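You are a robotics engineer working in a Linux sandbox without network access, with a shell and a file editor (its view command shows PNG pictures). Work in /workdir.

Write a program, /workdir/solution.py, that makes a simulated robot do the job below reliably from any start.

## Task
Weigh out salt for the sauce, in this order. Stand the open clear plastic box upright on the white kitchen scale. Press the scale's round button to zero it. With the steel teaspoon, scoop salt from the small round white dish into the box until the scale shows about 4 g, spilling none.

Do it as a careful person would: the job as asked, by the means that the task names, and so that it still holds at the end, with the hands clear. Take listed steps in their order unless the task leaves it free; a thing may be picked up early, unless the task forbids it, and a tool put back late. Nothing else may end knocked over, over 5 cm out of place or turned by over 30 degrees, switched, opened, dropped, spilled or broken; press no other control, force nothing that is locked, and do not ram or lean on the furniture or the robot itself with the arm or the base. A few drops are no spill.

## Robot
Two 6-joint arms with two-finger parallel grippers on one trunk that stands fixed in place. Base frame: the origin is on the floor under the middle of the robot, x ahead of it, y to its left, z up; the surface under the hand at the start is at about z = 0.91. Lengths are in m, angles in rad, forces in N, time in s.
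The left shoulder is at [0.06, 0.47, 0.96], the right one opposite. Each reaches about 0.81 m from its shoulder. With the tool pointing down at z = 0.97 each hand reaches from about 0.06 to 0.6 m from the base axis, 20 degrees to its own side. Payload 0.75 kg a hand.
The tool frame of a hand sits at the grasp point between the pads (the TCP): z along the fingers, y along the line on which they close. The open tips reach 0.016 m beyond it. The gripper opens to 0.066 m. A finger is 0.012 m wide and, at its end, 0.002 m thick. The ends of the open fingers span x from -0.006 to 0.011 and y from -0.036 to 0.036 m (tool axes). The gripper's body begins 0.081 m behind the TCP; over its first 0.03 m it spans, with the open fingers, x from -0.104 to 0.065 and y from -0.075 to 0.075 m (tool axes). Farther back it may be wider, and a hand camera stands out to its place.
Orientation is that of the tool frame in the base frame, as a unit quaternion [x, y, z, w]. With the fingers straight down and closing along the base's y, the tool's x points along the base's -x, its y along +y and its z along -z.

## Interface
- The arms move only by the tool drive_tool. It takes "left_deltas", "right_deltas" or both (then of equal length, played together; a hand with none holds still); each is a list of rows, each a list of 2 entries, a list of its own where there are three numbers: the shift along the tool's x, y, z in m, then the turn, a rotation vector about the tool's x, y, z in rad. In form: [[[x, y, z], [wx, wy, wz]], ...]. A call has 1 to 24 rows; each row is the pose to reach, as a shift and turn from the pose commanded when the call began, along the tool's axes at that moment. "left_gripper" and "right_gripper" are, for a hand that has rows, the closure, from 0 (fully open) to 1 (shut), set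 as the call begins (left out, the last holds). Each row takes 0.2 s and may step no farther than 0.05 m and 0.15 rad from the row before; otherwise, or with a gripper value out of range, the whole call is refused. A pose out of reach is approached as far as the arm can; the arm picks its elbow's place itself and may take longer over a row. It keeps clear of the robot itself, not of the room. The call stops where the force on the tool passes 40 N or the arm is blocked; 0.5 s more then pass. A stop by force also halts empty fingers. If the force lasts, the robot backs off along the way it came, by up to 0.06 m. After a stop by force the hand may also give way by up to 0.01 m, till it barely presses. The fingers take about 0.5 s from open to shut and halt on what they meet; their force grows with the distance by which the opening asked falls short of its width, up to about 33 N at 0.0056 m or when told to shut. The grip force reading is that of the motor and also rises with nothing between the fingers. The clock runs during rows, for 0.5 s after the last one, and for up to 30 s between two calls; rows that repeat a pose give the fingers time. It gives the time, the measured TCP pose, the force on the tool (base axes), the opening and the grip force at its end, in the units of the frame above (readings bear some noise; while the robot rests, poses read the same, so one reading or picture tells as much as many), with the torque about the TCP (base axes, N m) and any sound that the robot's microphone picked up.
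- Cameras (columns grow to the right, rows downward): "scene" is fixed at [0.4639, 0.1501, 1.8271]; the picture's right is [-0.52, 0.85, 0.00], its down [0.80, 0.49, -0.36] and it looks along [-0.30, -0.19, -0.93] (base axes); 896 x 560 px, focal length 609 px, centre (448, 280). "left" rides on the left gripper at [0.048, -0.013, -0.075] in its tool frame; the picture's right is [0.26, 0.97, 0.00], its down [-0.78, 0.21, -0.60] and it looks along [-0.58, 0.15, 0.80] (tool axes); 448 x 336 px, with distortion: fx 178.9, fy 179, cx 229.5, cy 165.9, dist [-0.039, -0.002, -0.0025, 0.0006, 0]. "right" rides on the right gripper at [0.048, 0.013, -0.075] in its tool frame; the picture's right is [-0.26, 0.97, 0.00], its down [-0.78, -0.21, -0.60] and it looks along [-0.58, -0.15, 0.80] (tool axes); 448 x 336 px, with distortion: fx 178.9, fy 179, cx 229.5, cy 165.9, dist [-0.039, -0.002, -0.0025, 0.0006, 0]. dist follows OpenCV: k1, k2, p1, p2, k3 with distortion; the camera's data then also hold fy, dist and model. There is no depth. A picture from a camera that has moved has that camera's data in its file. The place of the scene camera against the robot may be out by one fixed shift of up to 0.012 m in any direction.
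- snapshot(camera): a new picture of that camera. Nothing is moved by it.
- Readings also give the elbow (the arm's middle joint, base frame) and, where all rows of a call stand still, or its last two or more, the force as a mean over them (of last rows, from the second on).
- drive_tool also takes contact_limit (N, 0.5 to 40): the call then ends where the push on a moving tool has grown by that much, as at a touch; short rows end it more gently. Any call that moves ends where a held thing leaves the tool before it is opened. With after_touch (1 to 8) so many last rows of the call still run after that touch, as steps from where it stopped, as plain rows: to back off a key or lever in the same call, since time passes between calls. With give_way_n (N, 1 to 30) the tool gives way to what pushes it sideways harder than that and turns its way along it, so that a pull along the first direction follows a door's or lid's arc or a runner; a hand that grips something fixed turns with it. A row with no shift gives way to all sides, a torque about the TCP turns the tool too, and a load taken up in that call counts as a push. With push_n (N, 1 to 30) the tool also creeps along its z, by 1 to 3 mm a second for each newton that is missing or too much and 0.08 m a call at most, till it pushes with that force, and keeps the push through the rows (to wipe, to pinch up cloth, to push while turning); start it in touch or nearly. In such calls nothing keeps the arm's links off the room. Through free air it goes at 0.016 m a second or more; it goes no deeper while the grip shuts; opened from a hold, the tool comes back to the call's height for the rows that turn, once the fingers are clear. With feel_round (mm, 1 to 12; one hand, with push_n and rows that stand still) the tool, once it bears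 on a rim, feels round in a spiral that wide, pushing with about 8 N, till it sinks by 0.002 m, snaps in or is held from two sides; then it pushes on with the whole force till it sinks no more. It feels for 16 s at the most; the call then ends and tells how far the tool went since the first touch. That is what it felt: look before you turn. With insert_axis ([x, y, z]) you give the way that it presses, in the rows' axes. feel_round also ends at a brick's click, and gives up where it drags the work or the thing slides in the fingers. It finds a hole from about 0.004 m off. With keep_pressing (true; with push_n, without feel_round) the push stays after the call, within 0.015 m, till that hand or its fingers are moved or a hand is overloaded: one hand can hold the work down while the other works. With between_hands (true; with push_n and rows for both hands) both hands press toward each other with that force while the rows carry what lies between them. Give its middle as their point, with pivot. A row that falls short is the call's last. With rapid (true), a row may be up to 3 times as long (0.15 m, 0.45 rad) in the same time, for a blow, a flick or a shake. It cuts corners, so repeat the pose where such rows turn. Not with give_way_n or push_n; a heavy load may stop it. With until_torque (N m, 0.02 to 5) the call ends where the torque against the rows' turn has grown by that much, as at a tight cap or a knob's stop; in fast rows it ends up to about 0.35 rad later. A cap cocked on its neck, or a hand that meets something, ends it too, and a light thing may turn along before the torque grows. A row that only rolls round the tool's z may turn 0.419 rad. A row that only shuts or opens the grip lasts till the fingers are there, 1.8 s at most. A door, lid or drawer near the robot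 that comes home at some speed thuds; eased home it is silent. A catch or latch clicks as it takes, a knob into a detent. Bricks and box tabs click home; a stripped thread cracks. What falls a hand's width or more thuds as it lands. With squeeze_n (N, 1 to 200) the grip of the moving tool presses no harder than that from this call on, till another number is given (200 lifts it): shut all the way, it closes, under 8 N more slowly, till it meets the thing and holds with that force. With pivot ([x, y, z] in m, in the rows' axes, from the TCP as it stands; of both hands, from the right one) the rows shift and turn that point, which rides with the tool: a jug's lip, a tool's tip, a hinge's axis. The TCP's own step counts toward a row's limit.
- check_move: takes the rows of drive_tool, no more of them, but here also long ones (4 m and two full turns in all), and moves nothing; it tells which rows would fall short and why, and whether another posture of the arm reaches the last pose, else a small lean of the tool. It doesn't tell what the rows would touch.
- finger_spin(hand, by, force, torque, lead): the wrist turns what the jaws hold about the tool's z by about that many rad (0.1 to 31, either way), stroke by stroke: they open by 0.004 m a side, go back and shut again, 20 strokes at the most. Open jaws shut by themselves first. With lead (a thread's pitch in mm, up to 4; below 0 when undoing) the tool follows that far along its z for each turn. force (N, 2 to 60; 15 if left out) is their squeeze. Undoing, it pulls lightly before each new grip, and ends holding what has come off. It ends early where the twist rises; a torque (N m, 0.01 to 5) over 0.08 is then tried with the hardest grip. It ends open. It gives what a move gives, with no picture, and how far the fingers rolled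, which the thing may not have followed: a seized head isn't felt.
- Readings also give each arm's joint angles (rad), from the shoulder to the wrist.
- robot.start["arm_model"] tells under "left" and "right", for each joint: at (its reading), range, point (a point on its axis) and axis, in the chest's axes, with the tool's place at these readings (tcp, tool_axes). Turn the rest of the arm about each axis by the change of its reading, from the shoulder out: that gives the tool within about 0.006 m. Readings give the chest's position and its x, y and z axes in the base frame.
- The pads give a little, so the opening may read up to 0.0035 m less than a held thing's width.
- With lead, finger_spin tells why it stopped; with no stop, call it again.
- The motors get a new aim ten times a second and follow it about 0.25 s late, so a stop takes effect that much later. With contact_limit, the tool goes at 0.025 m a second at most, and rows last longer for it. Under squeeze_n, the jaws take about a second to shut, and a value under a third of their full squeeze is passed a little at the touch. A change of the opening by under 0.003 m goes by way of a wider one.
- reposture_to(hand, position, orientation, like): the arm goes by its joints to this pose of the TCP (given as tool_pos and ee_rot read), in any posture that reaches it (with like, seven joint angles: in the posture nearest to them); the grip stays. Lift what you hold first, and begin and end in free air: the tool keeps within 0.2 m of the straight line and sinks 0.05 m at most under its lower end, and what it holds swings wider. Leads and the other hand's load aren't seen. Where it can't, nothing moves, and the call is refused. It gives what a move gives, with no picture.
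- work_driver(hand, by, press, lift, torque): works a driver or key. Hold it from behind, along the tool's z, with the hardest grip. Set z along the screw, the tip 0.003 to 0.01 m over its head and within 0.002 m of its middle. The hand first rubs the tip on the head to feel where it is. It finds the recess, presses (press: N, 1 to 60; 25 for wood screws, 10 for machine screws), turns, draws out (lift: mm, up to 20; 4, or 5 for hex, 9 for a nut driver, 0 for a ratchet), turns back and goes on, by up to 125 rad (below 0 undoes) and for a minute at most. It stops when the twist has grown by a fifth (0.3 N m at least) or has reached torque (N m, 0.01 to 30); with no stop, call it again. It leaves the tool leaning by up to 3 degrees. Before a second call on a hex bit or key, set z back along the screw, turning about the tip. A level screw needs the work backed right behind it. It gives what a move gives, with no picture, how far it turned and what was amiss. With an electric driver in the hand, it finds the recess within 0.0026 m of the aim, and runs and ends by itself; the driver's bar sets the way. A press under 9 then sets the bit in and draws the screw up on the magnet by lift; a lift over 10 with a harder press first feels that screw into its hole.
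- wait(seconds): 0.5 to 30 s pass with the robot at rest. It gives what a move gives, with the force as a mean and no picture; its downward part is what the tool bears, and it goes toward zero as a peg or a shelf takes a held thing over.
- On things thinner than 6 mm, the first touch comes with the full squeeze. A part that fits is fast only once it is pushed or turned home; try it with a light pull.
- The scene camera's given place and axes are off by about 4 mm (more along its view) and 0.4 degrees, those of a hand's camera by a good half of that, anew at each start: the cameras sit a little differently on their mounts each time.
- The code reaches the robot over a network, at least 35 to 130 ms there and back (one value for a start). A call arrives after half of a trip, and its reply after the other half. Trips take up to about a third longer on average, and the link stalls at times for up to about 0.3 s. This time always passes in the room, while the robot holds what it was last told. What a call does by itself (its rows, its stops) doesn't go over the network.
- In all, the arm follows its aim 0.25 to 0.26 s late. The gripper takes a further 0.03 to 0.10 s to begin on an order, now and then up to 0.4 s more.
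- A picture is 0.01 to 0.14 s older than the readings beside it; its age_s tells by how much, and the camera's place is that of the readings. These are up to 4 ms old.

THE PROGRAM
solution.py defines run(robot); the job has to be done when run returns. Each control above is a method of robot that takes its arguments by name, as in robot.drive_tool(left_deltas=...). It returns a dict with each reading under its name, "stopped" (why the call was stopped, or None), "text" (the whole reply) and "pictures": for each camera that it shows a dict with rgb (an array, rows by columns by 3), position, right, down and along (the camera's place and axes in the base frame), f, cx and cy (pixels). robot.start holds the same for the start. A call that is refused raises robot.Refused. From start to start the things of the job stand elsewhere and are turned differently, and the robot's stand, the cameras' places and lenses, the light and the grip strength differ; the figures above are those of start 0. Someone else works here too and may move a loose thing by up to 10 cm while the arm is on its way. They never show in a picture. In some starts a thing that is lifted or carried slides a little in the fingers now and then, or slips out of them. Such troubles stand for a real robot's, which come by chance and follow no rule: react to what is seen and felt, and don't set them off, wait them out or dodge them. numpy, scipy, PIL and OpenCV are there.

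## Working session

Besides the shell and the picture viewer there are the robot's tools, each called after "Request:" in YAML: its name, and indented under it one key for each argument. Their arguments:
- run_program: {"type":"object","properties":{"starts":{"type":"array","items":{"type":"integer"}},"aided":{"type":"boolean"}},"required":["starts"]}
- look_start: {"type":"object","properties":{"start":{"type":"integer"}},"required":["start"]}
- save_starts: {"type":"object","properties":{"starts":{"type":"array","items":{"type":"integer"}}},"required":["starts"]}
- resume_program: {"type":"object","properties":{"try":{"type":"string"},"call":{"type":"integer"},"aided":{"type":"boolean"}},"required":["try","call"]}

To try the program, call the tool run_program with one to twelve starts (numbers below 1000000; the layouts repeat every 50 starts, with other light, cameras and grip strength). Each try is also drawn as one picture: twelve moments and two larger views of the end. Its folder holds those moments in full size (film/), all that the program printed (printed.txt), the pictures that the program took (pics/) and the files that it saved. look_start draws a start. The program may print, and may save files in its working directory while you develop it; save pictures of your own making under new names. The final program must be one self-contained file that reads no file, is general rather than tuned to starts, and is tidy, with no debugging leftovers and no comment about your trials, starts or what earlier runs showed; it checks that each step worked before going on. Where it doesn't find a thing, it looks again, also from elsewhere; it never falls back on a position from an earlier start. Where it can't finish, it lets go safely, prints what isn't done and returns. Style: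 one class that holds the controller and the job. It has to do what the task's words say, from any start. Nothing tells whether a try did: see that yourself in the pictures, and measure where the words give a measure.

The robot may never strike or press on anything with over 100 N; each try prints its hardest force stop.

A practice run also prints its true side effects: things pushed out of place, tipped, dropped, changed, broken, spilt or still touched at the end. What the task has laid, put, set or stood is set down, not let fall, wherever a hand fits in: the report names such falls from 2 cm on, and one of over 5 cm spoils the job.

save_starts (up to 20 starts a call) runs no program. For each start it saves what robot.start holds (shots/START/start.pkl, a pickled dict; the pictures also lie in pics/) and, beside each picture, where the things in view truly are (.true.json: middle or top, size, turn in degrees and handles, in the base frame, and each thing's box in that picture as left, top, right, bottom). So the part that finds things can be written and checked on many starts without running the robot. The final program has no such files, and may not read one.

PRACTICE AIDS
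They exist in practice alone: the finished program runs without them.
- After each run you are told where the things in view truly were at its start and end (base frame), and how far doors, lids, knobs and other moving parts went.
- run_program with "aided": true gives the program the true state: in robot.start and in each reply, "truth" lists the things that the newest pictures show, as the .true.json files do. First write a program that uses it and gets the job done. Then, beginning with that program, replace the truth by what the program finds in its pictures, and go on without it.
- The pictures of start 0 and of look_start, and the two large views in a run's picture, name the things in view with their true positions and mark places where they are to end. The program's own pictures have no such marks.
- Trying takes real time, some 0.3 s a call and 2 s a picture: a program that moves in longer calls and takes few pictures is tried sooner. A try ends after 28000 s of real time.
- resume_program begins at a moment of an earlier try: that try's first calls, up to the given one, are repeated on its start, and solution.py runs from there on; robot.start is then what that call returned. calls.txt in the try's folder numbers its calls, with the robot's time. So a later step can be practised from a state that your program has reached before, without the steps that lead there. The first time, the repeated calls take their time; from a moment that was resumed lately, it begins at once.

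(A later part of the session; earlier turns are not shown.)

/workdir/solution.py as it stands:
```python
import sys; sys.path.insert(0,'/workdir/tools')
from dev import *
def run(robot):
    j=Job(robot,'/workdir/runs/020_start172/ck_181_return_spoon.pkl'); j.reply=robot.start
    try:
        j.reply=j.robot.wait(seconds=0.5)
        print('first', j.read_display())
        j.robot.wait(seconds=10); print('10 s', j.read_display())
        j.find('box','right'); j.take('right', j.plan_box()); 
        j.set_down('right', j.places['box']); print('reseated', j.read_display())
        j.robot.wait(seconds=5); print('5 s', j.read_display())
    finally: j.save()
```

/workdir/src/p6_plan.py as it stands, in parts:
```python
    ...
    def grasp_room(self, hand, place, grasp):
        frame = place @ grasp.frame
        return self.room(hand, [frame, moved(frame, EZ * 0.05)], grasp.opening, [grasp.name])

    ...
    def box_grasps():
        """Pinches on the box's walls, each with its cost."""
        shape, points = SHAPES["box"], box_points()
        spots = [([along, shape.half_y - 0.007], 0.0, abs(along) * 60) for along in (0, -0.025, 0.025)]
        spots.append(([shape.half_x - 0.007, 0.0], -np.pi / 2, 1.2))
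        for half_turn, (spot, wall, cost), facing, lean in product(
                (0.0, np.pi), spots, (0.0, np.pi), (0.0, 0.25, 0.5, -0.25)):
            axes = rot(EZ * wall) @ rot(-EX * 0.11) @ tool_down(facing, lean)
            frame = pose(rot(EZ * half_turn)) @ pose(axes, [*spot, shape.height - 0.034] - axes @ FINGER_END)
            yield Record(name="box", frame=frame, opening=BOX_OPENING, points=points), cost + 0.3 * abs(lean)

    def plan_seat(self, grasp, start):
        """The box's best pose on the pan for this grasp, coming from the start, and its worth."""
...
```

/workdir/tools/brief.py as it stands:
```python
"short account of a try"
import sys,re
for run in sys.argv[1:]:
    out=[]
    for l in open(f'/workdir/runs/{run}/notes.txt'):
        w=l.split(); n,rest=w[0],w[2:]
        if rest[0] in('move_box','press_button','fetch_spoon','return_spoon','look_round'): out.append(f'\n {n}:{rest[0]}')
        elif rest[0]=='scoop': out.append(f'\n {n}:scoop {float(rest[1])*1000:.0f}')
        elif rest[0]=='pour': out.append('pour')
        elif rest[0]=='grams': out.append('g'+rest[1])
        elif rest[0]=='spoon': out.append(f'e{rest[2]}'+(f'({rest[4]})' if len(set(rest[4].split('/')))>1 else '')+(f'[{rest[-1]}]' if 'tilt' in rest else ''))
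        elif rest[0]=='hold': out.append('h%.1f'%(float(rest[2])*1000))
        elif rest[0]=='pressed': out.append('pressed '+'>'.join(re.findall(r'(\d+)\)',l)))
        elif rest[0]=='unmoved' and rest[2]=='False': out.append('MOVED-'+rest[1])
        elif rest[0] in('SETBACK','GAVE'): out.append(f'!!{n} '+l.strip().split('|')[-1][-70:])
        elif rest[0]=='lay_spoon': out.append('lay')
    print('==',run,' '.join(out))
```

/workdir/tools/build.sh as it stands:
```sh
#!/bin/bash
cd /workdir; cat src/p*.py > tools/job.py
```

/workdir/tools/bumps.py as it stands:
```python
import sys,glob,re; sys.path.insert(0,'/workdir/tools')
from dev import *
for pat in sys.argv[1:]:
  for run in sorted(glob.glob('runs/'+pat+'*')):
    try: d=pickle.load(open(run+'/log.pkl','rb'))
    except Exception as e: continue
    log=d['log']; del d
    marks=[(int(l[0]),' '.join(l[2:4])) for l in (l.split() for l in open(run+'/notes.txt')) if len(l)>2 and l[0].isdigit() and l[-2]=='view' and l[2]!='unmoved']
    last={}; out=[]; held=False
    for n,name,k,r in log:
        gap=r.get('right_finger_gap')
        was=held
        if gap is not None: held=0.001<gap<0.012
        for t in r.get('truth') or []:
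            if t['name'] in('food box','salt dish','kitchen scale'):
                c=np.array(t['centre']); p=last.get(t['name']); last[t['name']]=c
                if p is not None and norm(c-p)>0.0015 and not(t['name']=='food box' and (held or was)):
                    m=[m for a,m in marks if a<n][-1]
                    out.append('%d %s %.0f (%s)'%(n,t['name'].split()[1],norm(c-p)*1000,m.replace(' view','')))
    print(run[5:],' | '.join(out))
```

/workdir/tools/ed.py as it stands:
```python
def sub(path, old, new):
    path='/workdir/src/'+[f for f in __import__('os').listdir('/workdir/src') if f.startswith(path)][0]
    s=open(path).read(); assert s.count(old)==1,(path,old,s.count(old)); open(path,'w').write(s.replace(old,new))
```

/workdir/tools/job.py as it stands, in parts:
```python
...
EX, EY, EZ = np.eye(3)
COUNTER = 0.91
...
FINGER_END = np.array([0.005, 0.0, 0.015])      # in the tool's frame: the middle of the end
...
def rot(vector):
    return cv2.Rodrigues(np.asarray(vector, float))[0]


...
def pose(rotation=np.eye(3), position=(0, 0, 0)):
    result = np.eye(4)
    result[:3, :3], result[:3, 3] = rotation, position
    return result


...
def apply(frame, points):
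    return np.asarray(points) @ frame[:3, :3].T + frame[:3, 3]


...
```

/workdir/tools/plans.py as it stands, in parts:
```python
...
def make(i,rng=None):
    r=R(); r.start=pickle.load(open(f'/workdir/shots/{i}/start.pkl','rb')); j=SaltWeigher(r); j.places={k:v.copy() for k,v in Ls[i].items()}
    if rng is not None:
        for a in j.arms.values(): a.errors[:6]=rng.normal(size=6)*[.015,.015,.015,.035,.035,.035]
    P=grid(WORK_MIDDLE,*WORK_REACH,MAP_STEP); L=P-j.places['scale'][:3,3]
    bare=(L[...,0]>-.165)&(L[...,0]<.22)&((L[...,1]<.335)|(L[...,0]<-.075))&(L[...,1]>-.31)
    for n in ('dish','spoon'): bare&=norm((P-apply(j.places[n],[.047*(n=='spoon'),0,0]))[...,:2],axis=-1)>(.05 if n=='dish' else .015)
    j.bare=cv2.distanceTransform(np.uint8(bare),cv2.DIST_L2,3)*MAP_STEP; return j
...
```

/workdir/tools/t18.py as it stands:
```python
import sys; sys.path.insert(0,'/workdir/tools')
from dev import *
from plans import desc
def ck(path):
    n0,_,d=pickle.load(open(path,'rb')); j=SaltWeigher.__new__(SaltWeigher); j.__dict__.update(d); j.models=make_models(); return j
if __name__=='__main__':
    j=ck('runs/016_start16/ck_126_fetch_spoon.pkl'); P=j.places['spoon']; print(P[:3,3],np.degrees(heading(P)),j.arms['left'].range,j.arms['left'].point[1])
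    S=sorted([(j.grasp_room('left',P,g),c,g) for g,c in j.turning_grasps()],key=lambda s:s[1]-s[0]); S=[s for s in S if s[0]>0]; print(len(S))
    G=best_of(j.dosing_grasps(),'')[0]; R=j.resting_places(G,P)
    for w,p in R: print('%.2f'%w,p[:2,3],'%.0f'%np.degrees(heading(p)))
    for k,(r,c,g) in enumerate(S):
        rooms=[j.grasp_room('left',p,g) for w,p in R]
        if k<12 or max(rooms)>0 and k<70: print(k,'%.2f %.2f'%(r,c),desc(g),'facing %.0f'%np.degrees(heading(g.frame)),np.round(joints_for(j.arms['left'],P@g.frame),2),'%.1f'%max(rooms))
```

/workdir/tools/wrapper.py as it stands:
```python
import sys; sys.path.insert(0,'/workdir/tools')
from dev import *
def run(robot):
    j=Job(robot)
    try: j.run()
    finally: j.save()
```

```bash
cd /workdir; cat > tmp/t2.py <<'E'
import sys,glob,re; sys.path.insert(0,'/workdir/tools')
from t18 import *
import plans
for i,x,y,a in ((3,.62,-.19,147),(18,.65,-.22,-179),(18,.62,-.22,-179),(21,.63,-.2,-106)):
    j=plans.make(i); j.places['box']=pose(rot(EZ*np.radians(a)),[x,y,COUNTER]); print(i)
    for g,c in j.box_grasps():
        r=j.grasp_room('right',j.places['box'],g)
        if r>0: print('   ',np.round(apply(g.frame,FINGER_END)[:2],3),'%.0f'%np.degrees(np.arccos(-g.frame[2,2])),'%.2f %.2f'%(r,c),j.plan_seat(g,j.places['box'])[0])
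E
python3 tmp/t2.py; sed -i 's/(0.0, 0.25, 0.5, -0.25)):/(0.0, 0.25, 0.5, -0.25, 0.7)):/' src/p6_plan.py; tools/build.sh;  python3 tmp/t2.py
```

```text
3
    [0.    0.038] 16 0.36 0.07 None
    [0.    0.038] 16 0.21 0.07 None
    [0.    0.038] 29 0.79 0.15 None
    [-0.025  0.038] 29 0.61 1.65 None
    [0.025 0.038] 16 0.60 1.57 None
    [0.025 0.038] 16 0.49 1.57 None
    [0.025 0.038] 29 0.93 1.65 None
    [0.073 0.   ] 16 0.47 1.27 None
    [0.073 0.   ] 29 1.00 1.35 None
    [0.073 0.   ] 16 0.66 1.27 None
18
    [0.    0.038] 29 0.80 0.15 None
    [-0.025  0.038] 29 0.36 1.65 None
    [0.025 0.038] 16 0.44 1.57 None
    [0.025 0.038] 16 0.16 1.57 None
    [0.025 0.038] 29 1.00 1.65 None
    [0.073 0.   ] 16 0.57 1.27 None
    [0.073 0.   ] 29 0.92 1.35 None
    [0.073 0.   ] 6 0.10 1.20 None
    [0.073 0.   ] 16 0.65 1.27 None
    [ 0.025 -0.037] 29 0.20 1.65 -1.2855452118964568
18
    [0.    0.038] 16 0.53 0.07 None
    [0.    0.038] 16 0.29 0.07 None
    [0.    0.038] 29 1.00 0.15 None
    [-0.025  0.038] 29 0.87 1.65 None
    [0.025 0.038] 16 0.77 1.57 None
    [0.025 0.038] 16 0.76 1.57 None
    [0.025 0.038] 29 1.00 1.65 None
    [0.073 0.   ] 6 0.63 1.20 None
    [0.073 0.   ] 16 0.99 1.27 None
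    [0.073 0.   ] 29 1.00 1.35 None
    [0.073 0.   ] 16 0.03 1.27 -1.6788746069677014
    [0.073 0.   ] 6 0.71 1.20 None
    [0.073 0.   ] 16 0.19 1.27 -1.8604668522247059
    [0.073 0.   ] 16 1.00 1.27 None
    [-0.    -0.037] 29 0.31 0.15 0.48286441345167885
    [ 0.025 -0.037] 29 0.73 1.65 0.7144547881035432
21
    [0.073 0.   ] 16 0.74 1.27 0.5156481685016844
    [0.073 0.   ] 16 0.59 1.27 0.3638862253010528
    [0.073 0.   ] 29 1.00 1.35 0.9581120979521361
    [-0.    -0.038] 16 0.05 0.07 None
    [-0.    -0.037] 29 0.87 0.15 0.6820128201019325
    [-0.    -0.037] 16 0.30 0.07 None
    [ 0.025 -0.038] 16 0.50 1.57 0.11779143378182445
    [ 0.025 -0.037] 29 1.00 1.65 0.9442672693955891
    [ 0.025 -0.038] 16 0.64 1.57 0.35051515022164065
    [-0.025 -0.037] 29 0.62 1.65 0.31770903471674017
3
    [0.    0.038] 16 0.36 0.07 None
    [0.    0.038] 16 0.21 0.07 None
    [0.    0.038] 29 0.79 0.15 None
    [0.    0.038] 41 1.00 0.21 None
    [-0.025  0.038] 29 0.61 1.65 None
    [0.025 0.038] 16 0.60 1.57 None
    [0.025 0.038] 16 0.49 1.57 None
    [0.025 0.038] 29 0.93 1.65 None
    [0.025 0.038] 41 1.00 1.71 None
    [0.073 0.   ] 16 0.47 1.27 None
    [0.073 0.   ] 29 1.00 1.35 None
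    [0.073 0.   ] 41 1.00 1.41 None
    [0.073 0.   ] 16 0.66 1.27 None
18
    [0.    0.038] 29 0.80 0.15 None
    [0.    0.038] 41 1.00 0.21 None
    [-0.025  0.038] 29 0.36 1.65 None
    [0.025 0.038] 16 0.44 1.57 None
    [0.025 0.038] 16 0.16 1.57 None
    [0.025 0.038] 29 1.00 1.65 None
    [0.025 0.038] 41 1.00 1.71 None
    [0.073 0.   ] 16 0.57 1.27 None
    [0.073 0.   ] 29 0.92 1.35 None
    [0.073 0.   ] 41 1.00 1.41 None
    [0.073 0.   ] 6 0.10 1.20 None
    [0.073 0.   ] 16 0.65 1.27 None
    [-0.    -0.038] 41 0.64 0.21 0.766998544858757
    [ 0.025 -0.037] 29 0.20 1.65 -1.2855452118964568
    [ 0.025 -0.038] 41 0.96 1.71 0.766998544858757
18
    [0.    0.038] 16 0.53 0.07 None
    [0.    0.038] 16 0.29 0.07 None
    [0.    0.038] 29 1.00 0.15 None
    [0.    0.038] 41 1.00 0.21 None
    [-0.025  0.038] 29 0.87 1.65 None
    [0.025 0.038] 16 0.77 1.57 None
    [0.025 0.038] 16 0.76 1.57 None
    [0.025 0.038] 29 1.00 1.65 None
    [0.025 0.038] 41 0.95 1.71 None
    [0.073 0.   ] 6 0.63 1.20 None
    [0.073 0.   ] 16 0.99 1.27 None
    [0.073 0.   ] 29 1.00 1.35 None
    [0.073 0.   ] 16 0.03 1.27 -1.6788746069677014
    [0.073 0.   ] 41 1.00 1.41 None
    [0.073 0.   ] 6 0.71 1.20 None
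    [0.073 0.   ] 16 0.19 1.27 -1.8604668522247059
    [0.073 0.   ] 16 1.00 1.27 None
    [-0.    -0.037] 29 0.31 0.15 0.48286441345167885
    [-0.    -0.038] 41 1.00 0.21 0.766998544858757
    [ 0.025 -0.037] 29 0.73 1.65 0.7144547881035432
    [ 0.025 -0.038] 41 1.00 1.71 0.766998544858757
21
    [0.073 0.   ] 16 0.74 1.27 0.5156481685016844
    [0.073 0.   ] 16 0.59 1.27 0.3638862253010528
    [0.073 0.   ] 29 1.00 1.35 0.9581120979521361
    [0.073 0.   ] 41 1.00 1.41 0.9581120979521361
    [-0.    -0.038] 16 0.05 0.07 None
    [-0.    -0.037] 29 0.87 0.15 0.6820128201019325
    [-0.    -0.038] 41 1.00 0.21 0.9581120979521361
    [-0.    -0.037] 16 0.30 0.07 None
    [ 0.025 -0.038] 16 0.50 1.57 0.11779143378182445
    [ 0.025 -0.037] 29 1.00 1.65 0.9442672693955891
    [ 0.025 -0.038] 41 1.00 1.71 0.9581120979521361
    [ 0.025 -0.038] 16 0.64 1.57 0.35051515022164065
    [-0.025 -0.037] 29 0.62 1.65 0.31770903471674017
```

```bash
cd /workdir; cat > tmp/e.py <<'E'
import sys; sys.path.insert(0,'/workdir/tools')
from ed import sub
sub('p6','''        for half_turn, (spot, wall, cost), facing, lean in product(
                (0.0, np.pi), spots, (0.0, np.pi), (0.0, 0.25, 0.5, -0.25, 0.7)):
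''','''        leans = {0.0: 0.0, 0.25: 0.075, -0.25: 0.075, 0.5: 0.15, 0.7: 1.4}
        for half_turn, (spot, wall, cost), facing, lean in product((0.0, np.pi), spots, (0.0, np.pi), leans):
''')
sub('p6','cost + 0.3 * abs(lean)','cost + leans[lean]')
E
python3 tmp/e.py; tools/build.sh; cp tools/wrapper.py solution.py; timeout 500 python3 tools/kin.py 4 x | cut -c1-400 | awk 'NF>3'
```

```text
(no output)
```

```bash
cd /workdir; timeout 400 python3 tools/dry.py 8 2>&1 | tail -5; df -h /workdir | tail -1
```

```text
The scale shows 4 g.
/dev/vda        252G   13G   69G  16% /
```

```bash
cd /workdir; cat solution.py; ls runs | tail -4; grep -n "TRAVEL_ROOM\|leans" tools/job.py | head
```

```text
import sys; sys.path.insert(0,'/workdir/tools')
from dev import *
def run(robot):
    j=Job(robot)
    try: j.run()
    finally: j.save()
020_start224
020_start233
021_start172
022_start172
39:TRAVEL_ROOM = 0.035                    # kept between a travelling hand and the things
785:            while self.clearance(points + shift) < TRAVEL_ROOM:
1062:        leans = {0.0: 0.0, 0.25: 0.075, -0.25: 0.075, 0.5: 0.15, 0.7: 1.4}
1063:        for half_turn, (spot, wall, cost), facing, lean in product((0.0, np.pi), spots, (0.0, np.pi), leans):
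1066:            yield Record(name="box", frame=frame, opening=BOX_OPENING, points=points), cost + leans[lean]
```

Request:
run_program:
  starts: [111,172,250,251,256,259,264,267,268,280,282,284]
  aided: true

```text
start 111: the program ran to its end; ended at 793 s after 412 calls; force stops 0; side effects: none; picture: runs/023_start111/film.png
truly, at the start (base frame, m): food box middle [0.301, -0.232, 0.94], turned 37.0 degrees; kitchen scale pan top [0.418, -0.03, 0.928], turned -90.0 degrees; kitchen scale tare button middle [0.314, -0.085, 0.929], slid to -0.0 (shut 0.0, open 0.002); teaspoon middle [0.316, 0.216, 0.917], turned 107.0 degrees; salt dish middle [0.447, 0.135, 0.933], turned -89.0 degrees; kitchen scale middle [0.4, -0.03, 0.919], turned -90.0 degrees; top sink unit drawer middle [0.475, -0.08, 0.788], slid to 0.0 (shut 0.0, open 0.475); dish brush middle [0.648, -0.13, 0.93], turned -85.0 degrees
truly, at the end (base frame, m): food box middle [0.418, -0.031, 0.958], turned 90.0 degrees; kitchen scale pan top [0.418, -0.03, 0.928], turned -90.0 degrees; kitchen scale tare button middle [0.314, -0.085, 0.929], slid to -0.0 (shut 0.0, open 0.002); teaspoon middle [0.333, 0.187, 0.917], turned 105.0 degrees; salt dish middle [0.447, 0.136, 0.933], turned -89.0 degrees
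truly, parts that move: kitchen scale tare button slides from 0 (shut) to 2 (open) mm: -0 at the start, -0 to 1.4 on the way, -0 at the end; top sink unit drawer slides from 0 (shut) to 475 (open) mm: 0 at the start, 0 to 0 on the way, 0 at the end; tap lever turns from 0 (shut) to 40 (open) degrees: 0 at the start, 0 to 0 on the way, 0 at the end; tap spout turns from 0 (shut) to 60 (open) degrees: 0 at the start, 0 to 0 on the way, 0 at the end; second sink unit drawer slides from 0 (shut) to 475 (open) mm: 0 at the start, 0 to 0 on the way, 0 at the end
Trying again: the box was moved
Trying again: the spoon isn't between the fingers
Trying again: the left arm was stopped: stopped in row 7 (left hand): the held thing left the tool; the commanded pose is now the measured one
The scale shows 4 g.

start 172: the program ran to its end; ended at 644 s after 370 calls; force stops 0; side effects: none; picture: runs/023_start172/film.png
truly, at the start (base frame, m): food box middle [0.442, -0.194, 0.94], turned 138.0 degrees; kitchen scale pan top [0.418, 0.02, 0.928], turned -90.0 degrees; kitchen scale tare button middle [0.314, -0.035, 0.929], slid to -0.0 (shut 0.0, open 0.002); teaspoon middle [0.348, 0.335, 0.917], turned -7.0 degrees; salt dish middle [0.329, 0.187, 0.933], turned -98.0 degrees; kitchen scale middle [0.4, 0.02, 0.919], turned -90.0 degrees; top sink unit drawer middle [0.475, -0.03, 0.788], slid to 0.0 (shut 0.0, open 0.475); dish brush middle [0.648, -0.08, 0.93], turned -85.0 degrees
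truly, at the end (base frame, m): food box middle [0.417, 0.021, 0.958], turned 91.0 degrees; kitchen scale pan top [0.418, 0.02, 0.928], turned -90.0 degrees; kitchen scale tare button middle [0.314, -0.035, 0.929], slid to -0.0 (shut 0.0, open 0.002); teaspoon middle [0.34, 0.334, 0.917], turned -8.0 degrees; salt dish middle [0.329, 0.187, 0.933], turned -98.0 degrees
truly, parts that move: kitchen scale tare button slides from 0 (shut) to 2 (open) mm: -0 at the start, -0 to 1.5 on the way, -0 at the end; top sink unit drawer slides from 0 (shut) to 475 (open) mm: 0 at the start, 0 to 0 on the way, 0 at the end; tap lever turns from 0 (shut) to 40 (open) degrees: 0 at the start, 0 to 0 on the way, 0 at the end
Trying again: the spoon has shifted in the fingers
The scale shows 4 g.

start 250: the program ran to its end; ended at 696 s after 369 calls; force stops 0; side effects: none; picture: runs/023_start250/film.png
truly, at the start (base frame, m): food box middle [0.308, -0.23, 0.94], turned 69.0 degrees; kitchen scale pan top [0.418, -0.03, 0.928], turned -90.0 degrees; kitchen scale tare button middle [0.314, -0.085, 0.929], slid to -0.0 (shut 0.0, open 0.002); teaspoon middle [0.357, 0.225, 0.917], turned 169.0 degrees; salt dish middle [0.341, 0.123, 0.933], turned 97.0 degrees; kitchen scale middle [0.4, -0.03, 0.919], turned -90.0 degrees; top sink unit drawer middle [0.475, -0.08, 0.788], slid to 0.0 (shut 0.0, open 0.475); dish brush middle [0.648, -0.13, 0.93], turned -85.0 degrees
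truly, at the end (base frame, m): food box middle [0.417, -0.03, 0.958], turned 90.0 degrees; kitchen scale pan top [0.418, -0.03, 0.928], turned -90.0 degrees; kitchen scale tare button middle [0.314, -0.085, 0.929], slid to -0.0 (shut 0.0, open 0.002); teaspoon middle [0.357, 0.224, 0.917], turned 169.0 degrees; salt dish middle [0.341, 0.123, 0.933], turned 97.0 degrees
truly, parts that move: kitchen scale tare button slides from 0 (shut) to 2 (open) mm: -0 at the start, -0 to 1.3 on the way, -0 at the end; top sink unit drawer slides from 0 (shut) to 475 (open) mm: 0 at the start, 0 to 0 on the way, 0 at the end; tap lever turns from 0 (shut) to 40 (open) degrees: 0 at the start, 0 to 0 on the way, 0 at the end; tap spout turns from 0 (shut) to 60 (open) degrees: 0 at the start, 0 to 0 on the way, 0 at the end
Trying again: the spoon was moved
The scale shows 4 g.

start 251: the program ran to its end; ended at 547 s after 296 calls; force stops 0; side effects: none; picture: runs/023_start251/film.png
truly, at the start (base frame, m): food box middle [0.329, -0.247, 0.94], turned -155.0 degrees; kitchen scale pan top [0.418, -0.03, 0.928], turned -90.0 degrees; kitchen scale tare button middle [0.314, -0.085, 0.929], slid to -0.0 (shut 0.0, open 0.002); teaspoon middle [0.46, 0.264, 0.918], turned -143.0 degrees; salt dish middle [0.278, 0.141, 0.933], turned -74.0 degrees; kitchen scale middle [0.4, -0.03, 0.919], turned -90.0 degrees; top sink unit drawer middle [0.475, -0.08, 0.788], slid to 0.0 (shut 0.0, open 0.475); dish brush middle [0.648, -0.13, 0.93], turned -85.0 degrees
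truly, at the end (base frame, m): food box middle [0.419, -0.03, 0.958], turned -90.0 degrees; kitchen scale pan top [0.418, -0.03, 0.928], turned -90.0 degrees; kitchen scale tare button middle [0.314, -0.085, 0.929], slid to -0.0 (shut 0.0, open 0.002); teaspoon middle [0.478, 0.274, 0.918], turned -142.0 degrees; salt dish middle [0.278, 0.141, 0.933], turned -74.0 degrees
truly, parts that move: kitchen scale tare button slides from 0 (shut) to 2 (open) mm: -0 at the start, -0 to 1.5 on the way, -0 at the end; top sink unit drawer slides from 0 (shut) to 475 (open) mm: 0 at the start, 0 to 0 on the way, 0 at the end; tap spout turns from 0 (shut) to 60 (open) degrees: 0 at the start, 0 to 0 on the way, 0 at the end; tap lever turns from 0 (shut) to 40 (open) degrees: 0 at the start, 0 to 0 on the way, 0 at the end; second sink unit drawer slides from 0 (shut) to 475 (open) mm: 0 at the start, 0 to 0 on the way, 0 at the end
The scale shows 4 g.

start 256: the program ran to its end; ended at 698 s after 365 calls; force stops 0; side effects: none; picture: runs/023_start256/film.png
truly, at the start (base frame, m): food box middle [0.453, -0.277, 0.94], turned -31.0 degrees; kitchen scale pan top [0.418, -0.03, 0.928], turned -90.0 degrees; kitchen scale tare button middle [0.314, -0.085, 0.929], slid to -0.0 (shut 0.0, open 0.002); teaspoon middle [0.291, 0.149, 0.917], turned 110.0 degrees; salt dish middle [0.387, 0.142, 0.933], turned 88.0 degrees; kitchen scale middle [0.4, -0.03, 0.919], turned -90.0 degrees; top sink unit drawer middle [0.475, -0.08, 0.788], slid to 0.0 (shut 0.0, open 0.475); dish brush middle [0.648, -0.13, 0.93], turned -85.0 degrees
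truly, at the end (base frame, m): food box middle [0.418, -0.029, 0.958], turned -90.0 degrees; kitchen scale pan top [0.418, -0.03, 0.928], turned -90.0 degrees; kitchen scale tare button middle [0.314, -0.085, 0.929], slid to -0.0 (shut 0.0, open 0.002); teaspoon middle [0.29, 0.149, 0.917], turned 110.0 degrees; salt dish middle [0.387, 0.142, 0.933], turned 88.0 degrees; tap spout middle [0.7, 0.575, 1.182], turned to 0.0 degrees (shut 0.0, open 60.0)
truly, parts that move: kitchen scale tare button slides from 0 (shut) to 2 (open) mm: -0 at the start, -0 to 1.7 on the way, -0 at the end; top sink unit drawer slides from 0 (shut) to 475 (open) mm: 0 at the start, 0 to 0 on the way, 0 at the end; tap spout turns from 0 (shut) to 60 (open) degrees: 0 at the start, 0 to 0 on the way, 0 at the end; tap lever turns from 0 (shut) to 40 (open) degrees: 0 at the start, 0 to 0 on the way, 0 at the end
Trying again: the spoon has shifted in the fingers
The scale shows 4 g.

start 259: the program ran to its end; ended at 483 s after 241 calls; force stops 0; side effects: none; picture: runs/023_start259/film.png
truly, at the start (base frame, m): food box middle [0.404, -0.255, 0.94], turned -29.0 degrees; kitchen scale pan top [0.418, -0.03, 0.928], turned -90.0 degrees; kitchen scale tare button middle [0.314, -0.085, 0.929], slid to -0.0 (shut 0.0, open 0.002); teaspoon middle [0.291, 0.196, 0.917], turned 93.0 degrees; salt dish middle [0.49, 0.124, 0.933], turned 165.0 degrees; kitchen scale middle [0.4, -0.03, 0.919], turned -90.0 degrees; top sink unit drawer middle [0.475, -0.08, 0.788], slid to 0.0 (shut 0.0, open 0.475); dish brush middle [0.648, -0.13, 0.93], turned -85.0 degrees
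truly, at the end (base frame, m): food box middle [0.418, -0.029, 0.958], turned -91.0 degrees; kitchen scale pan top [0.418, -0.03, 0.928], turned -90.0 degrees; kitchen scale tare button middle [0.314, -0.085, 0.929], slid to -0.0 (shut 0.0, open 0.002); teaspoon middle [0.291, 0.196, 0.917], turned 94.0 degrees; salt dish middle [0.49, 0.124, 0.933], turned 165.0 degrees
truly, parts that move: kitchen scale tare button slides from 0 (shut) to 2 (open) mm: -0 at the start, -0 to 2 on the way, -0 at the end; top sink unit drawer slides from 0 (shut) to 475 (open) mm: 0 at the start, 0 to 0 on the way, 0 at the end; tap spout turns from 0 (shut) to 60 (open) degrees: 0 at the start, 0 to 0 on the way, 0 at the end; tap lever turns from 0 (shut) to 40 (open) degrees: 0 at the start, 0 to 0 on the way, 0 at the end; second sink unit drawer slides from 0 (shut) to 475 (open) mm: 0 at the start, 0 to 0 on the way, 0 at the end
The scale shows 4 g.

start 264: the program ran to its end; ended at 582 s after 324 calls; force stops 0; side effects: none; picture: runs/023_start264/film.png
truly, at the start (base frame, m): food box middle [0.488, -0.283, 0.94], turned 131.0 degrees; kitchen scale pan top [0.418, -0.03, 0.928], turned -90.0 degrees; kitchen scale tare button middle [0.314, -0.085, 0.929], slid to -0.0 (shut 0.0, open 0.002); teaspoon middle [0.432, 0.258, 0.917], turned 13.0 degrees; salt dish middle [0.307, 0.138, 0.933], turned 84.0 degrees; kitchen scale middle [0.4, -0.03, 0.919], turned -90.0 degrees; top sink unit drawer middle [0.475, -0.08, 0.788], slid to 0.0 (shut 0.0, open 0.475)
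truly, at the end (base frame, m): food box middle [0.418, -0.029, 0.958], turned 90.0 degrees; kitchen scale pan top [0.418, -0.03, 0.928], turned -90.0 degrees; kitchen scale tare button middle [0.314, -0.085, 0.929], slid to -0.0 (shut 0.0, open 0.002); teaspoon middle [0.432, 0.256, 0.917], turned 12.0 degrees; salt dish middle [0.307, 0.138, 0.933], turned 84.0 degrees; tap spout middle [0.7, 0.575, 1.182], turned to 0.0 degrees (shut 0.0, open 60.0)
truly, parts that move: kitchen scale tare button slides from 0 (shut) to 2 (open) mm: -0 at the start, -0 to 0.8 on the way, -0 at the end; top sink unit drawer slides from 0 (shut) to 475 (open) mm: 0 at the start, 0 to 0 on the way, 0 at the end; tap spout turns from 0 (shut) to 60 (open) degrees: 0 at the start, 0 to 0 on the way, 0 at the end; tap lever turns from 0 (shut) to 40 (open) degrees: 0 at the start, 0 to 0 on the way, 0 at the end
The scale shows 4 g.

start 267: the program ran to its end; ended at 524 s after 284 calls; force stops 0; side effects: none; picture: runs/023_start267/film.png
truly, at the start (base frame, m): food box middle [0.499, -0.328, 0.94], turned 106.0 degrees; kitchen scale pan top [0.468, -0.08, 0.928], turned -90.0 degrees; kitchen scale tare button middle [0.364, -0.135, 0.929], slid to -0.0 (shut 0.0, open 0.002); teaspoon middle [0.384, 0.118, 0.917], turned 32.0 degrees; salt dish middle [0.568, 0.079, 0.933], turned 64.0 degrees; tap spout middle [0.75, 0.525, 1.182], turned to 0.0 degrees (shut 0.0, open 60.0)
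truly, at the end (base frame, m): food box middle [0.465, -0.081, 0.958], turned 89.0 degrees; kitchen scale pan top [0.468, -0.08, 0.928], turned -90.0 degrees; kitchen scale tare button middle [0.364, -0.135, 0.929], slid to -0.0 (shut 0.0, open 0.002); teaspoon middle [0.383, 0.119, 0.917], turned 32.0 degrees; salt dish middle [0.568, 0.079, 0.933], turned 64.0 degrees
truly, parts that move: kitchen scale tare button slides from 0 (shut) to 2 (open) mm: -0 at the start, -0 to 2 on the way, -0 at the end; tap spout turns from 0 (shut) to 60 (open) degrees: 0 at the start, 0 to 0 on the way, 0 at the end; top sink unit drawer slides from 0 (shut) to 475 (open) mm: 0 at the start, 0 to 0 on the way, 0 at the end; tap lever turns from 0 (shut) to 40 (open) degrees: 0 at the start, 0 to 0 on the way, 0 at the end
The scale shows 4 g.

start 268: the program ran to its end; ended at 606 s after 336 calls; force stops 0; side effects: none; picture: runs/023_start268/film.png
truly, at the start (base frame, m): food box middle [0.58, -0.207, 0.94], turned -173.0 degrees; kitchen scale pan top [0.518, -0.03, 0.928], turned -90.0 degrees; kitchen scale tare button middle [0.414, -0.085, 0.929], slid to -0.0 (shut 0.0, open 0.002); teaspoon middle [0.399, 0.243, 0.917], turned 165.0 degrees; salt dish middle [0.568, 0.133, 0.933], turned 139.0 degrees; kitchen scale middle [0.5, -0.03, 0.919], turned -90.0 degrees
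truly, at the end (base frame, m): food box middle [0.52, -0.03, 0.958], turned -90.0 degrees; kitchen scale pan top [0.518, -0.03, 0.928], turned -90.0 degrees; kitchen scale tare button middle [0.414, -0.085, 0.929], slid to -0.0 (shut 0.0, open 0.002); teaspoon middle [0.398, 0.242, 0.917], turned 165.0 degrees; salt dish middle [0.568, 0.133, 0.933], turned 139.0 degrees
truly, parts that move: kitchen scale tare button slides from 0 (shut) to 2 (open) mm: -0 at the start, -0 to 1.3 on the way, -0 at the end; top sink unit drawer slides from 0 (shut) to 475 (open) mm: 0 at the start, 0 to 0 on the way, 0 at the end; tap lever turns from 0 (shut) to 40 (open) degrees: 0 at the start, 0 to 0 on the way, 0 at the end
The scale shows 4 g.

start 280: the program ran to its end; ended at 563 s after 301 calls; force stops 0; side effects: none; picture: runs/023_start280/film.png
truly, at the start (base frame, m): food box middle [0.375, -0.254, 0.94], turned -79.0 degrees; kitchen scale pan top [0.418, -0.03, 0.928], turned -90.0 degrees; kitchen scale tare button middle [0.314, -0.085, 0.929], slid to -0.0 (shut 0.0, open 0.002); teaspoon middle [0.501, 0.214, 0.917], turned 103.0 degrees; salt dish middle [0.384, 0.245, 0.933], turned -92.0 degrees; kitchen scale middle [0.4, -0.03, 0.919], turned -90.0 degrees; top sink unit drawer middle [0.475, -0.08, 0.788], slid to 0.0 (shut 0.0, open 0.475)
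truly, at the end (base frame, m): food box middle [0.418, -0.028, 0.958], turned -90.0 degrees; kitchen scale pan top [0.418, -0.03, 0.928], turned -90.0 degrees; kitchen scale tare button middle [0.314, -0.085, 0.929], slid to -0.0 (shut 0.0, open 0.002); teaspoon middle [0.502, 0.215, 0.917], turned 103.0 degrees; salt dish middle [0.384, 0.245, 0.933], turned -92.0 degrees; tap spout middle [0.7, 0.575, 1.182], turned to 0.0 degrees (shut 0.0, open 60.0)
truly, parts that move: kitchen scale tare button slides from 0 (shut) to 2 (open) mm: -0 at the start, -0 to 2 on the way, -0 at the end; top sink unit drawer slides from 0 (shut) to 475 (open) mm: 0 at the start, 0 to 0 on the way, 0 at the end; tap spout turns from 0 (shut) to 60 (open) degrees: 0 at the start, 0 to 0 on the way, 0 at the end; tap lever turns from 0 (shut) to 40 (open) degrees: 0 at the start, 0 to 0 on the way, 0 at the end; second sink unit drawer slides from 0 (shut) to 475 (open) mm: 0 at the start, 0 to 0 on the way, 0 at the end
The scale shows 4 g.

start 282: the program ran to its end; ended at 794 s after 450 calls; force stops 0; side effects: none; picture: runs/023_start282/film.png
truly, at the start (base frame, m): food box middle [0.377, -0.284, 0.94], turned 57.0 degrees; kitchen scale pan top [0.418, -0.03, 0.928], turned -90.0 degrees; kitchen scale tare button middle [0.314, -0.085, 0.929], slid to -0.0 (shut 0.0, open 0.002); teaspoon middle [0.327, 0.258, 0.917], turned 161.0 degrees; salt dish middle [0.333, 0.136, 0.933], turned -107.0 degrees; kitchen scale middle [0.4, -0.03, 0.919], turned -90.0 degrees; top sink unit drawer middle [0.475, -0.08, 0.788], slid to 0.0 (shut 0.0, open 0.475); dish brush middle [0.648, -0.13, 0.93], turned -85.0 degrees
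truly, at the end (base frame, m): food box middle [0.417, -0.029, 0.958], turned 90.0 degrees; kitchen scale pan top [0.418, -0.03, 0.928], turned -90.0 degrees; kitchen scale tare button middle [0.314, -0.085, 0.929], slid to -0.0 (shut 0.0, open 0.002); teaspoon middle [0.332, 0.256, 0.917], turned 161.0 degrees; salt dish middle [0.333, 0.136, 0.933], turned -107.0 degrees
truly, parts that move: kitchen scale tare button slides from 0 (shut) to 2 (open) mm: -0 at the start, -0 to 1.2 on the way, -0 at the end; top sink unit drawer slides from 0 (shut) to 475 (open) mm: 0 at the start, 0 to 0 on the way, 0 at the end; tap lever turns from 0 (shut) to 40 (open) degrees: 0 at the start, 0 to 0 on the way, 0 at the end; tap spout turns from 0 (shut) to 60 (open) degrees: 0 at the start, 0 to 0 on the way, 0 at the end
Trying again: the spoon was moved
Trying again: the spoon was moved
The scale shows 4 g.

start 284: the program ran to its end; ended at 576 s after 297 calls; force stops 0; side effects: none; picture: runs/023_start284/film.png
truly, at the start (base frame, m): food box middle [0.313, -0.238, 0.94], turned -178.0 degrees; kitchen scale pan top [0.418, -0.03, 0.928], turned -90.0 degrees; kitchen scale tare button middle [0.314, -0.085, 0.929], slid to -0.0 (shut 0.0, open 0.002); teaspoon middle [0.322, 0.277, 0.917], turned 13.0 degrees; salt dish middle [0.398, 0.122, 0.933], turned 11.0 degrees; kitchen scale middle [0.4, -0.03, 0.919], turned -90.0 degrees; top sink unit drawer middle [0.475, -0.08, 0.788], slid to 0.0 (shut 0.0, open 0.475); dish brush middle [0.648, -0.13, 0.93], turned -85.0 degrees
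truly, at the end (base frame, m): food box middle [0.417, -0.029, 0.958], turned -89.0 degrees; kitchen scale pan top [0.418, -0.03, 0.928], turned -90.0 degrees; kitchen scale tare button middle [0.314, -0.085, 0.929], slid to -0.0 (shut 0.0, open 0.002); teaspoon middle [0.309, 0.273, 0.917], turned 12.0 degrees; salt dish middle [0.398, 0.122, 0.933], turned 11.0 degrees; tap spout middle [0.7, 0.575, 1.182], turned to 0.0 degrees (shut 0.0, open 60.0)
truly, parts that move: kitchen scale tare button slides from 0 (shut) to 2 (open) mm: -0 at the start, -0 to 1.3 on the way, -0 at the end; top sink unit drawer slides from 0 (shut) to 475 (open) mm: 0 at the start, 0 to 0 on the way, 0 at the end; tap spout turns from 0 (shut) to 60 (open) degrees: 0 at the start, 0 to 0 on the way, 0 at the end; tap lever turns from 0 (shut) to 40 (open) degrees: 0 at the start, 0 to 0 on the way, 0 at the end
The scale shows 4 g.
```

```bash
cd /workdir; cp -r src tmp/src_023; cp tools/job.py tmp/job_023.py; python3 tools/brief.py $(ls runs | grep ^023) | sed -E 's/(g[0-9]+ )\1+/\1/g' | cut -c1-230; python3 tools/bumps.py 023
```

```text
== 023_start111 
 33:move_box MOVED-box !!48  RuntimeError: the box was moved 
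 48:move_box h2.7 h2.8 h2.5 g80 
 92:press_button g0 
 113:fetch_spoon pressed 0>5 h6.6 h0.0 !!133  RuntimeError: the spoon isn't between the fingers 
 135:fetch_spoon pressed 5>5 h6.3 !!161 e held thing left the tool; the commanded pose is now the measured one 
 163:fetch_spoon pressed 18>0 h6.3 h6.3 lay h6.3 
 198:fetch_spoon pressed 0>0 h6.3 h6.3 g0 
 223:scoop 15 e0.8[15/14] e2.0[29/29] e-1.3[4/3] e-1.3[3/0] pour g0 e-2.8(6.2/6.3)[9/1] g0 g2 
 270:scoop 13 e-1.3(6.2/6.3)[24/16] e-0.4(6.2/6.3)[36/29] e-7.3(6.2/6.3)[2/7] e-7.9(5.8/6.3)[11/5] pour g2 e-8.5(5.8/6.3)[6/0] g2 g3 
 315:scoop 11 e-6.4(5.7/6.3)[23/18] e-5.8(5.7/6.3)[34/28] e-9.7(5.7/6.3)[2/4] e-10.6(5.6/6.3)[8/0] pour g3 e-10.3(5.6/6.3)[9/1] g3 g4 
 360:return_spoon lay h5.2 pressed 0>0 h6.4 h6.4 lay h6.4 
 397:return_spoon g4 g4
== 023_start172 
 33:move_box h2.7 h2.7 h2.4 g80 
 66:press_button g0 
 92:fetch_spoon pressed 0>5 h6.6 h6.5 g0 
 119:scoop 15 e1.2(6.5/6.6)[17/15] e4.2(6.5/6.6)[30/31] e-0.6(6.5/6.6)[3/4] e-1.2(6.5/6.6)[3/1] pour g0 e-0.3(6.5/6.6)[4/1] g0 g2 
 165:scoop 13 e2.1(6.3/6.6)[22/20] e1.5(6.3/6.6)[29/27] e0.9(6.3/6.6)[3/1] e2.7(6.1/6.6)[4/4] pour g2 e5.1(6.0/6.6)[3/3] g2 g3 
 211:scoop 11 e7.2(6.0/6.6)[14/16] e6.9(6.0/6.6)[25/27] e5.4(6.0/6.6)[3/2] e5.7(6.0/6.6)[2/0] pour g3 e6.3(6.0/6.6)[1/1] g3 
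 256:scoop 12 e13.8(6.3/6.6)[15/17] !!258  RuntimeError: the spoon has shifted in the fingers g3 
 269:fetch_spoon lay h5.4 pressed 0>0 h6.3 h6.3 g3 
 301:scoop 12 e0.8[14/14] e3.8[30/30] e2.9[2/2] e2.0[2/1] pour g3 e2.9[3/1] g3 g4 
 346:return_spoon lay h6.2 g4 g4
== 023_start250 
 33:move_box h2.8 h2.8 h2.8 g80 
 67:press_button g0 
 88:fetch_spoon pressed 0>0 h6.8 h6.8 lay h6.8 
 114:fetch_spoon MOVED-spoon !!123  RuntimeError: the spoon was moved 
 124:fetch_spoon pressed 0>0 h6.6 h6.6 g0 
 148:scoop 15 e1.2[14/14] e0.8[28/27] e0.2[1/1] e-0.4[1/1] pour g0 e0.2[1/1] g0 g2 
 192:scoop 13 e0.2[15/14] e0.2[28/28] e-1.3[1/2] e-1.3[1/1] pour g2 e-1.0[2/1] g2 g3 
 236:scoop 11 e-1.3[16/14] e0.2[30/29] e-1.0(6.5/6.6)[2/2] e-1.6(6.5/6.6)[2/1] pour g3 e-0.4(6.5/6.6)[2/1] g3 
 281:scoop 12 e-0.4(6.5/6.6)[16/14] e-0.4(6.5/6.6)[29/28] e-1.0(6.5/6.6)[2/1] e-1.9(6.5/6.6)[2/2] pour g3 e0.2(6.5/6.6)[3/3] g3 g4 
 317:return_spoon lay h6.5 pressed 0>0 h6.3 h6.3 lay h6.3 
 354:return_spoon g4 g4
== 023_start251 
 33:move_box h2.7 h2.7 h2.7 g80 
 71:press_button g0 
 96:fetch_spoon pressed 13>13 h6.4 h6.4 lay h6.4 
 120:fetch_spoon pressed 13>0 h6.6 h6.6 g0 
 145:scoop 15 e0.3(6.3/6.6)[20/17] e0.6(6.3/6.6)[30/28] e-1.5(6.3/6.6)[2/3] e-2.1(6.3/6.6)[3/2] pour g0 e-1.8(6.3/6.6)[4/1] g0 g3 g2 g3 
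 191:scoop 11 e-3.9(6.1/6.6)[17/15] e-3.3(6.1/6.6)[30/28] e-3.9(6.0/6.6)[3/1] e-4.5(6.0/6.6)[3/1] pour g3 e-3.9(6.0/6.6)[4/1] g3 
 238:scoop 12 e-2.1(5.8/6.6)[21/18] e-2.1(5.8/6.6)[30/27] e-4.5(5.8/6.6)[3/3] e-4.5(5.8/6.6)[5/0] pour g3 e-5.4(5.8/6.6)[6/1] g4 
 271:return_spoon lay h5.5 g4 g4
== 023_start256 
 33:move_box h2.9 h2.6 h2.1 g80 
 71:press_button g0 
 93:fetch_spoon pressed 0>0 h6.2 h6.2 lay h6.2 
 124:fetch_spoon pressed 0>5 h6.7 h6.7 g0 
 151:scoop 15 e0.8[15/15] e3.8(6.6/6.7)[32/31] e-1.3(6.3/6.7)[2/0] e4.4(6.1/6.7)[6/7] pour g0 e11.0(5.6/6.7)[3/0] !!171  RuntimeError: the spoon has shifted in the fingers g0 
 188:fetch_spoon lay h5.5 pressed 0>5 h6.6 h6.6 g0 
 224:scoop 15 e0.8[16/15] e1.1[29/28] e-1.6[4/3] e-1.6[4/0] pour g0 e-1.9[4/0] g0 g3 g2 g3 
 272:scoop 11 e-3.4(6.2/6.6)[19/18] e-3.4(6.2/6.6)[29/28] e-3.7(6.1/6.6)[2/0] e-3.4(6.1/6.6)[2/1] pour g3 e-2.8(6.1/6.6)[2/1] g3 g4 
 316:return_spoon lay h6.4 pressed 0>0 h6.5 h6.5 lay h6.5 
 351:return_spoon g4 g4
== 023_start259 
 33:move_box h2.5 h2.3 h2.3 g80 
 71:press_button g0 
 92:fetch_spoon pressed 0>3 h6.4 h6.4 g0 
 120:scoop 15 e0.8[16/15] e1.4[29/29] e-2.2[7/3] e-2.8[6/1] pour g0 e-1.6[6/2] g0 g2 
 165:scoop 13 e-2.2[15/14] e-1.6[27/28] e-2.8[6/1] e-2.8[5/1] pour g2 e-1.9[6/1] g2 g3 g4 
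 216:return_spoon lay h6.4 g4 g4
== 023_start264 
 33:move_box h2.8 h2.4 h2.4 g80 
 70:press_button g0 
 95:fetch_spoon pressed 0>0 h6.2 h6.2 g0 
 124:scoop 15 e0.8[15/15] e1.7[29/29] e0.8[1/1] e0.5[0/1] pour g0 e0.8[1/1] g0 g3 g2 
 170:scoop 13 e0.5[14/14] e0.8[28/28] e0.2[1/2] e-0.1[1/1] pour g2 e1.1[2/2] g3 
 214:scoop 11 e0.2[15/13] e1.1[29/29] e0.2[2/2] e-0.1[2/1] pour g3 e1.7[2/2] g3 
 258:scoop 12 e0.5[14/13] e1.1[29/28] e-1.0[3/3] e-1.0[2/1] pour g3 e-0.1[2/1] g3 g4 
 301:return_spoon lay h6.2 g4 g4
== 023_start267 
 33:move_box h2.5 h2.5 h2.5 g80 
 72:press_button g0 
 94:fetch_spoon pressed 0>0 h6.7 h6.7 g0 
 124:scoop 15 e1.8(6.6/6.7)[15/15] e3.9(6.6/6.7)[28/30] e0.6(6.6/6.7)[4/3] e0.3(6.6/6.7)[3/1] pour g0 e0.9(6.6/6.7)[3/1] g0 g3 
 171:scoop 11 e1.5(6.6/6.7)[15/15] e2.1(6.6/6.7)[27/28] e0.0(6.6/6.7)[3/2] e0.6(6.6/6.7)[2/0] pour g3 e0.9(6.6/6.7)[3/1] g3 
 216:scoop 12 e1.2(6.6/6.7)[15/15] e3.3(6.6/6.7)[28/30] e-0.6(6.6/6.7)[3/4] e1.2(6.6/6.7)[3/1] pour g3 e1.5(6.6/6.7)[2/0] g3 g4 
 264:return_spoon lay h6.6 g4 g4
== 023_start268 
 33:move_box h3.0 h2.9 h2.7 g80 
 71:press_button g0 
 94:fetch_spoon pressed 0>5 h6.5 h6.5 lay h6.5 
 125:fetch_spoon pressed 0>0 h6.6 h6.6 g0 
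 152:scoop 15 e0.8[15/15] e1.4[28/28] e-1.3(6.5/6.6)[4/2] e-1.0(6.5/6.6)[2/0] pour g0 e-1.3(6.5/6.6)[3/0] g0 g2 g3 
 196:scoop 11 e-1.6(6.5/6.6)[14/15] e0.2(6.5/6.6)[28/30] e0.2(6.5/6.6)[3/0] e-0.7(6.5/6.6)[3/1] pour g3 e-0.7(6.5/6.6)[3/0] g3 
 243:scoop 12 e-1.3(6.5/6.6)[14/14] e-0.4(6.5/6.6)[28/28] e-0.7(6.5/6.6)[2/1] e-0.1(6.5/6.6)[2/0] pour g3 e-1.0(6.5/6.6)[2/1] g3 g4 
 289:return_spoon lay h6.5 pressed 0>0 h6.5 h6.5 lay h6.5 
 324:return_spoon g4 g4
== 023_start280 
 33:move_box h2.7 h2.4 h2.4 g80 
 71:press_button g0 
 92:fetch_spoon pressed 0>0 h6.4 h6.4 lay h6.4 
 121:fetch_spoon pressed 0>5 h6.6 h6.6 g0 
 150:scoop 15 e0.8(6.5/6.6)[15/14] e1.7(6.5/6.6)[29/29] e-4.9(6.4/6.6)[4/4] e-3.1(6.4/6.6)[4/1] pour g0 e-3.7(6.2/6.6)[6/2] g0 g2 
 196:scoop 13 e1.4(5.9/6.6)[20/22] e-2.2(5.9/6.6)[25/24] e-3.7(5.9/6.6)[2/2] e-4.0(5.9/6.6)[2/1] pour g2 e-4.3(5.9/6.6)[3/0] g3 g4 
 246:return_spoon lay h5.8 pressed 0>0 h6.3 h6.3 lay h6.3 
 286:return_spoon g4 g4
== 023_start282 
 33:move_box h2.6 h2.7 h2.7 g80 
 73:press_button g0 
 93:fetch_spoon MOVED-spoon !!105  RuntimeError: the spoon was moved 
 106:fetch_spoon pressed 0>0 h6.8 h6.8 lay h6.8 
 129:fetch_spoon MOVED-spoon !!141  RuntimeError: the spoon was moved 
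 142:fetch_spoon pressed 0>0 h6.5 h6.5 g0 
 171:scoop 15 e1.8[14/15] e2.1[27/28] e0.9[1/2] e0.9(6.4/6.5)[1/1] pour g0 e1.2(6.4/6.5)[1/1] g0 
 216:scoop 16 e1.2(6.4/6.5)[14/14] e2.1(6.4/6.5)[28/29] e-0.9(6.4/6.5)[2/4] e-1.2(6.4/6.5)[1/2] pour g0 e-0.3(6.4/6.5)[2/1] g2 
 260:scoop 13 e-0.6(6.4/6.5)[15/14] e0.9(6.4/6.5)[29/29] e-1.2(6.4/6.5)[1/3] e-0.9(6.4/6.5)[1/1] pour g2 e-0.6(6.4/6.5)[2/0] g2 g3 
 304:scoop 11 e-0.3(6.4/6.5)[16/14] e1.5(6.4/6.5)[29/29] e-1.5(6.4/6.5)[2/4] e-1.5(6.4/6.5)[2/1] pour g3 e-0.9(6.4/6.5)[3/1] g3 
 350:scoop 12 e-0.6(6.4/6.5)[17/14] e1.2(6.4/6.5)[30/29] e-1.5(6.4/6.5)[2/4] e-1.8(6.4/6.5)[3/1] pour g3 e-0.6(6.4/6.5)[4/2] g3 
 395:scoop 13 e-0.3(6.4/6.5)[17/14] e0.6(6.4/6.5)[30/29] e-1.2(6.4/6.5)[2/3] e-1.5(6.4/6.5)[2/2] pour g3 e-0.9(6.4/6.5)[4/1] g4 
 426:return_spoon lay h6.4 g4 g4
== 023_start284 
 33:move_box h2.8 h2.6 h2.6 g80 
 66:press_button g0 
 87:fetch_spoon pressed 0>0 h6.4 h6.4 g0 
 113:scoop 15 e0.8[15/15] e0.8[28/28] e-7.6[4/7] e-7.6(6.3/6.4)[5/0] pour g0 e-8.2(5.9/6.4)[7/6] g0 g2 
 158:scoop 13 e-8.2(5.9/6.4)[15/14] e-7.0(5.8/6.4)[32/30] e-9.1(5.8/6.4)[2/3] e-10.3(5.5/6.4)[5/2] pour g2 e-9.7(5.5/6.4)[3/1] g2 g3 
 209:fetch_spoon lay h5.7 pressed 0>0 h6.3 h6.3 g3 
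 240:scoop 11 e0.8[15/15] e1.7[28/28] e0.5[1/1] e0.8[1/1] pour g3 e1.1[1/0] g4 
 272:return_spoon lay h5.9 g4 g4
023_start111 45 box 70 (take right)
023_start172 
023_start250 
023_start251 
023_start256 
023_start259 
023_start264 
023_start267 
023_start268 
023_start280 
023_start282 
023_start284 
```

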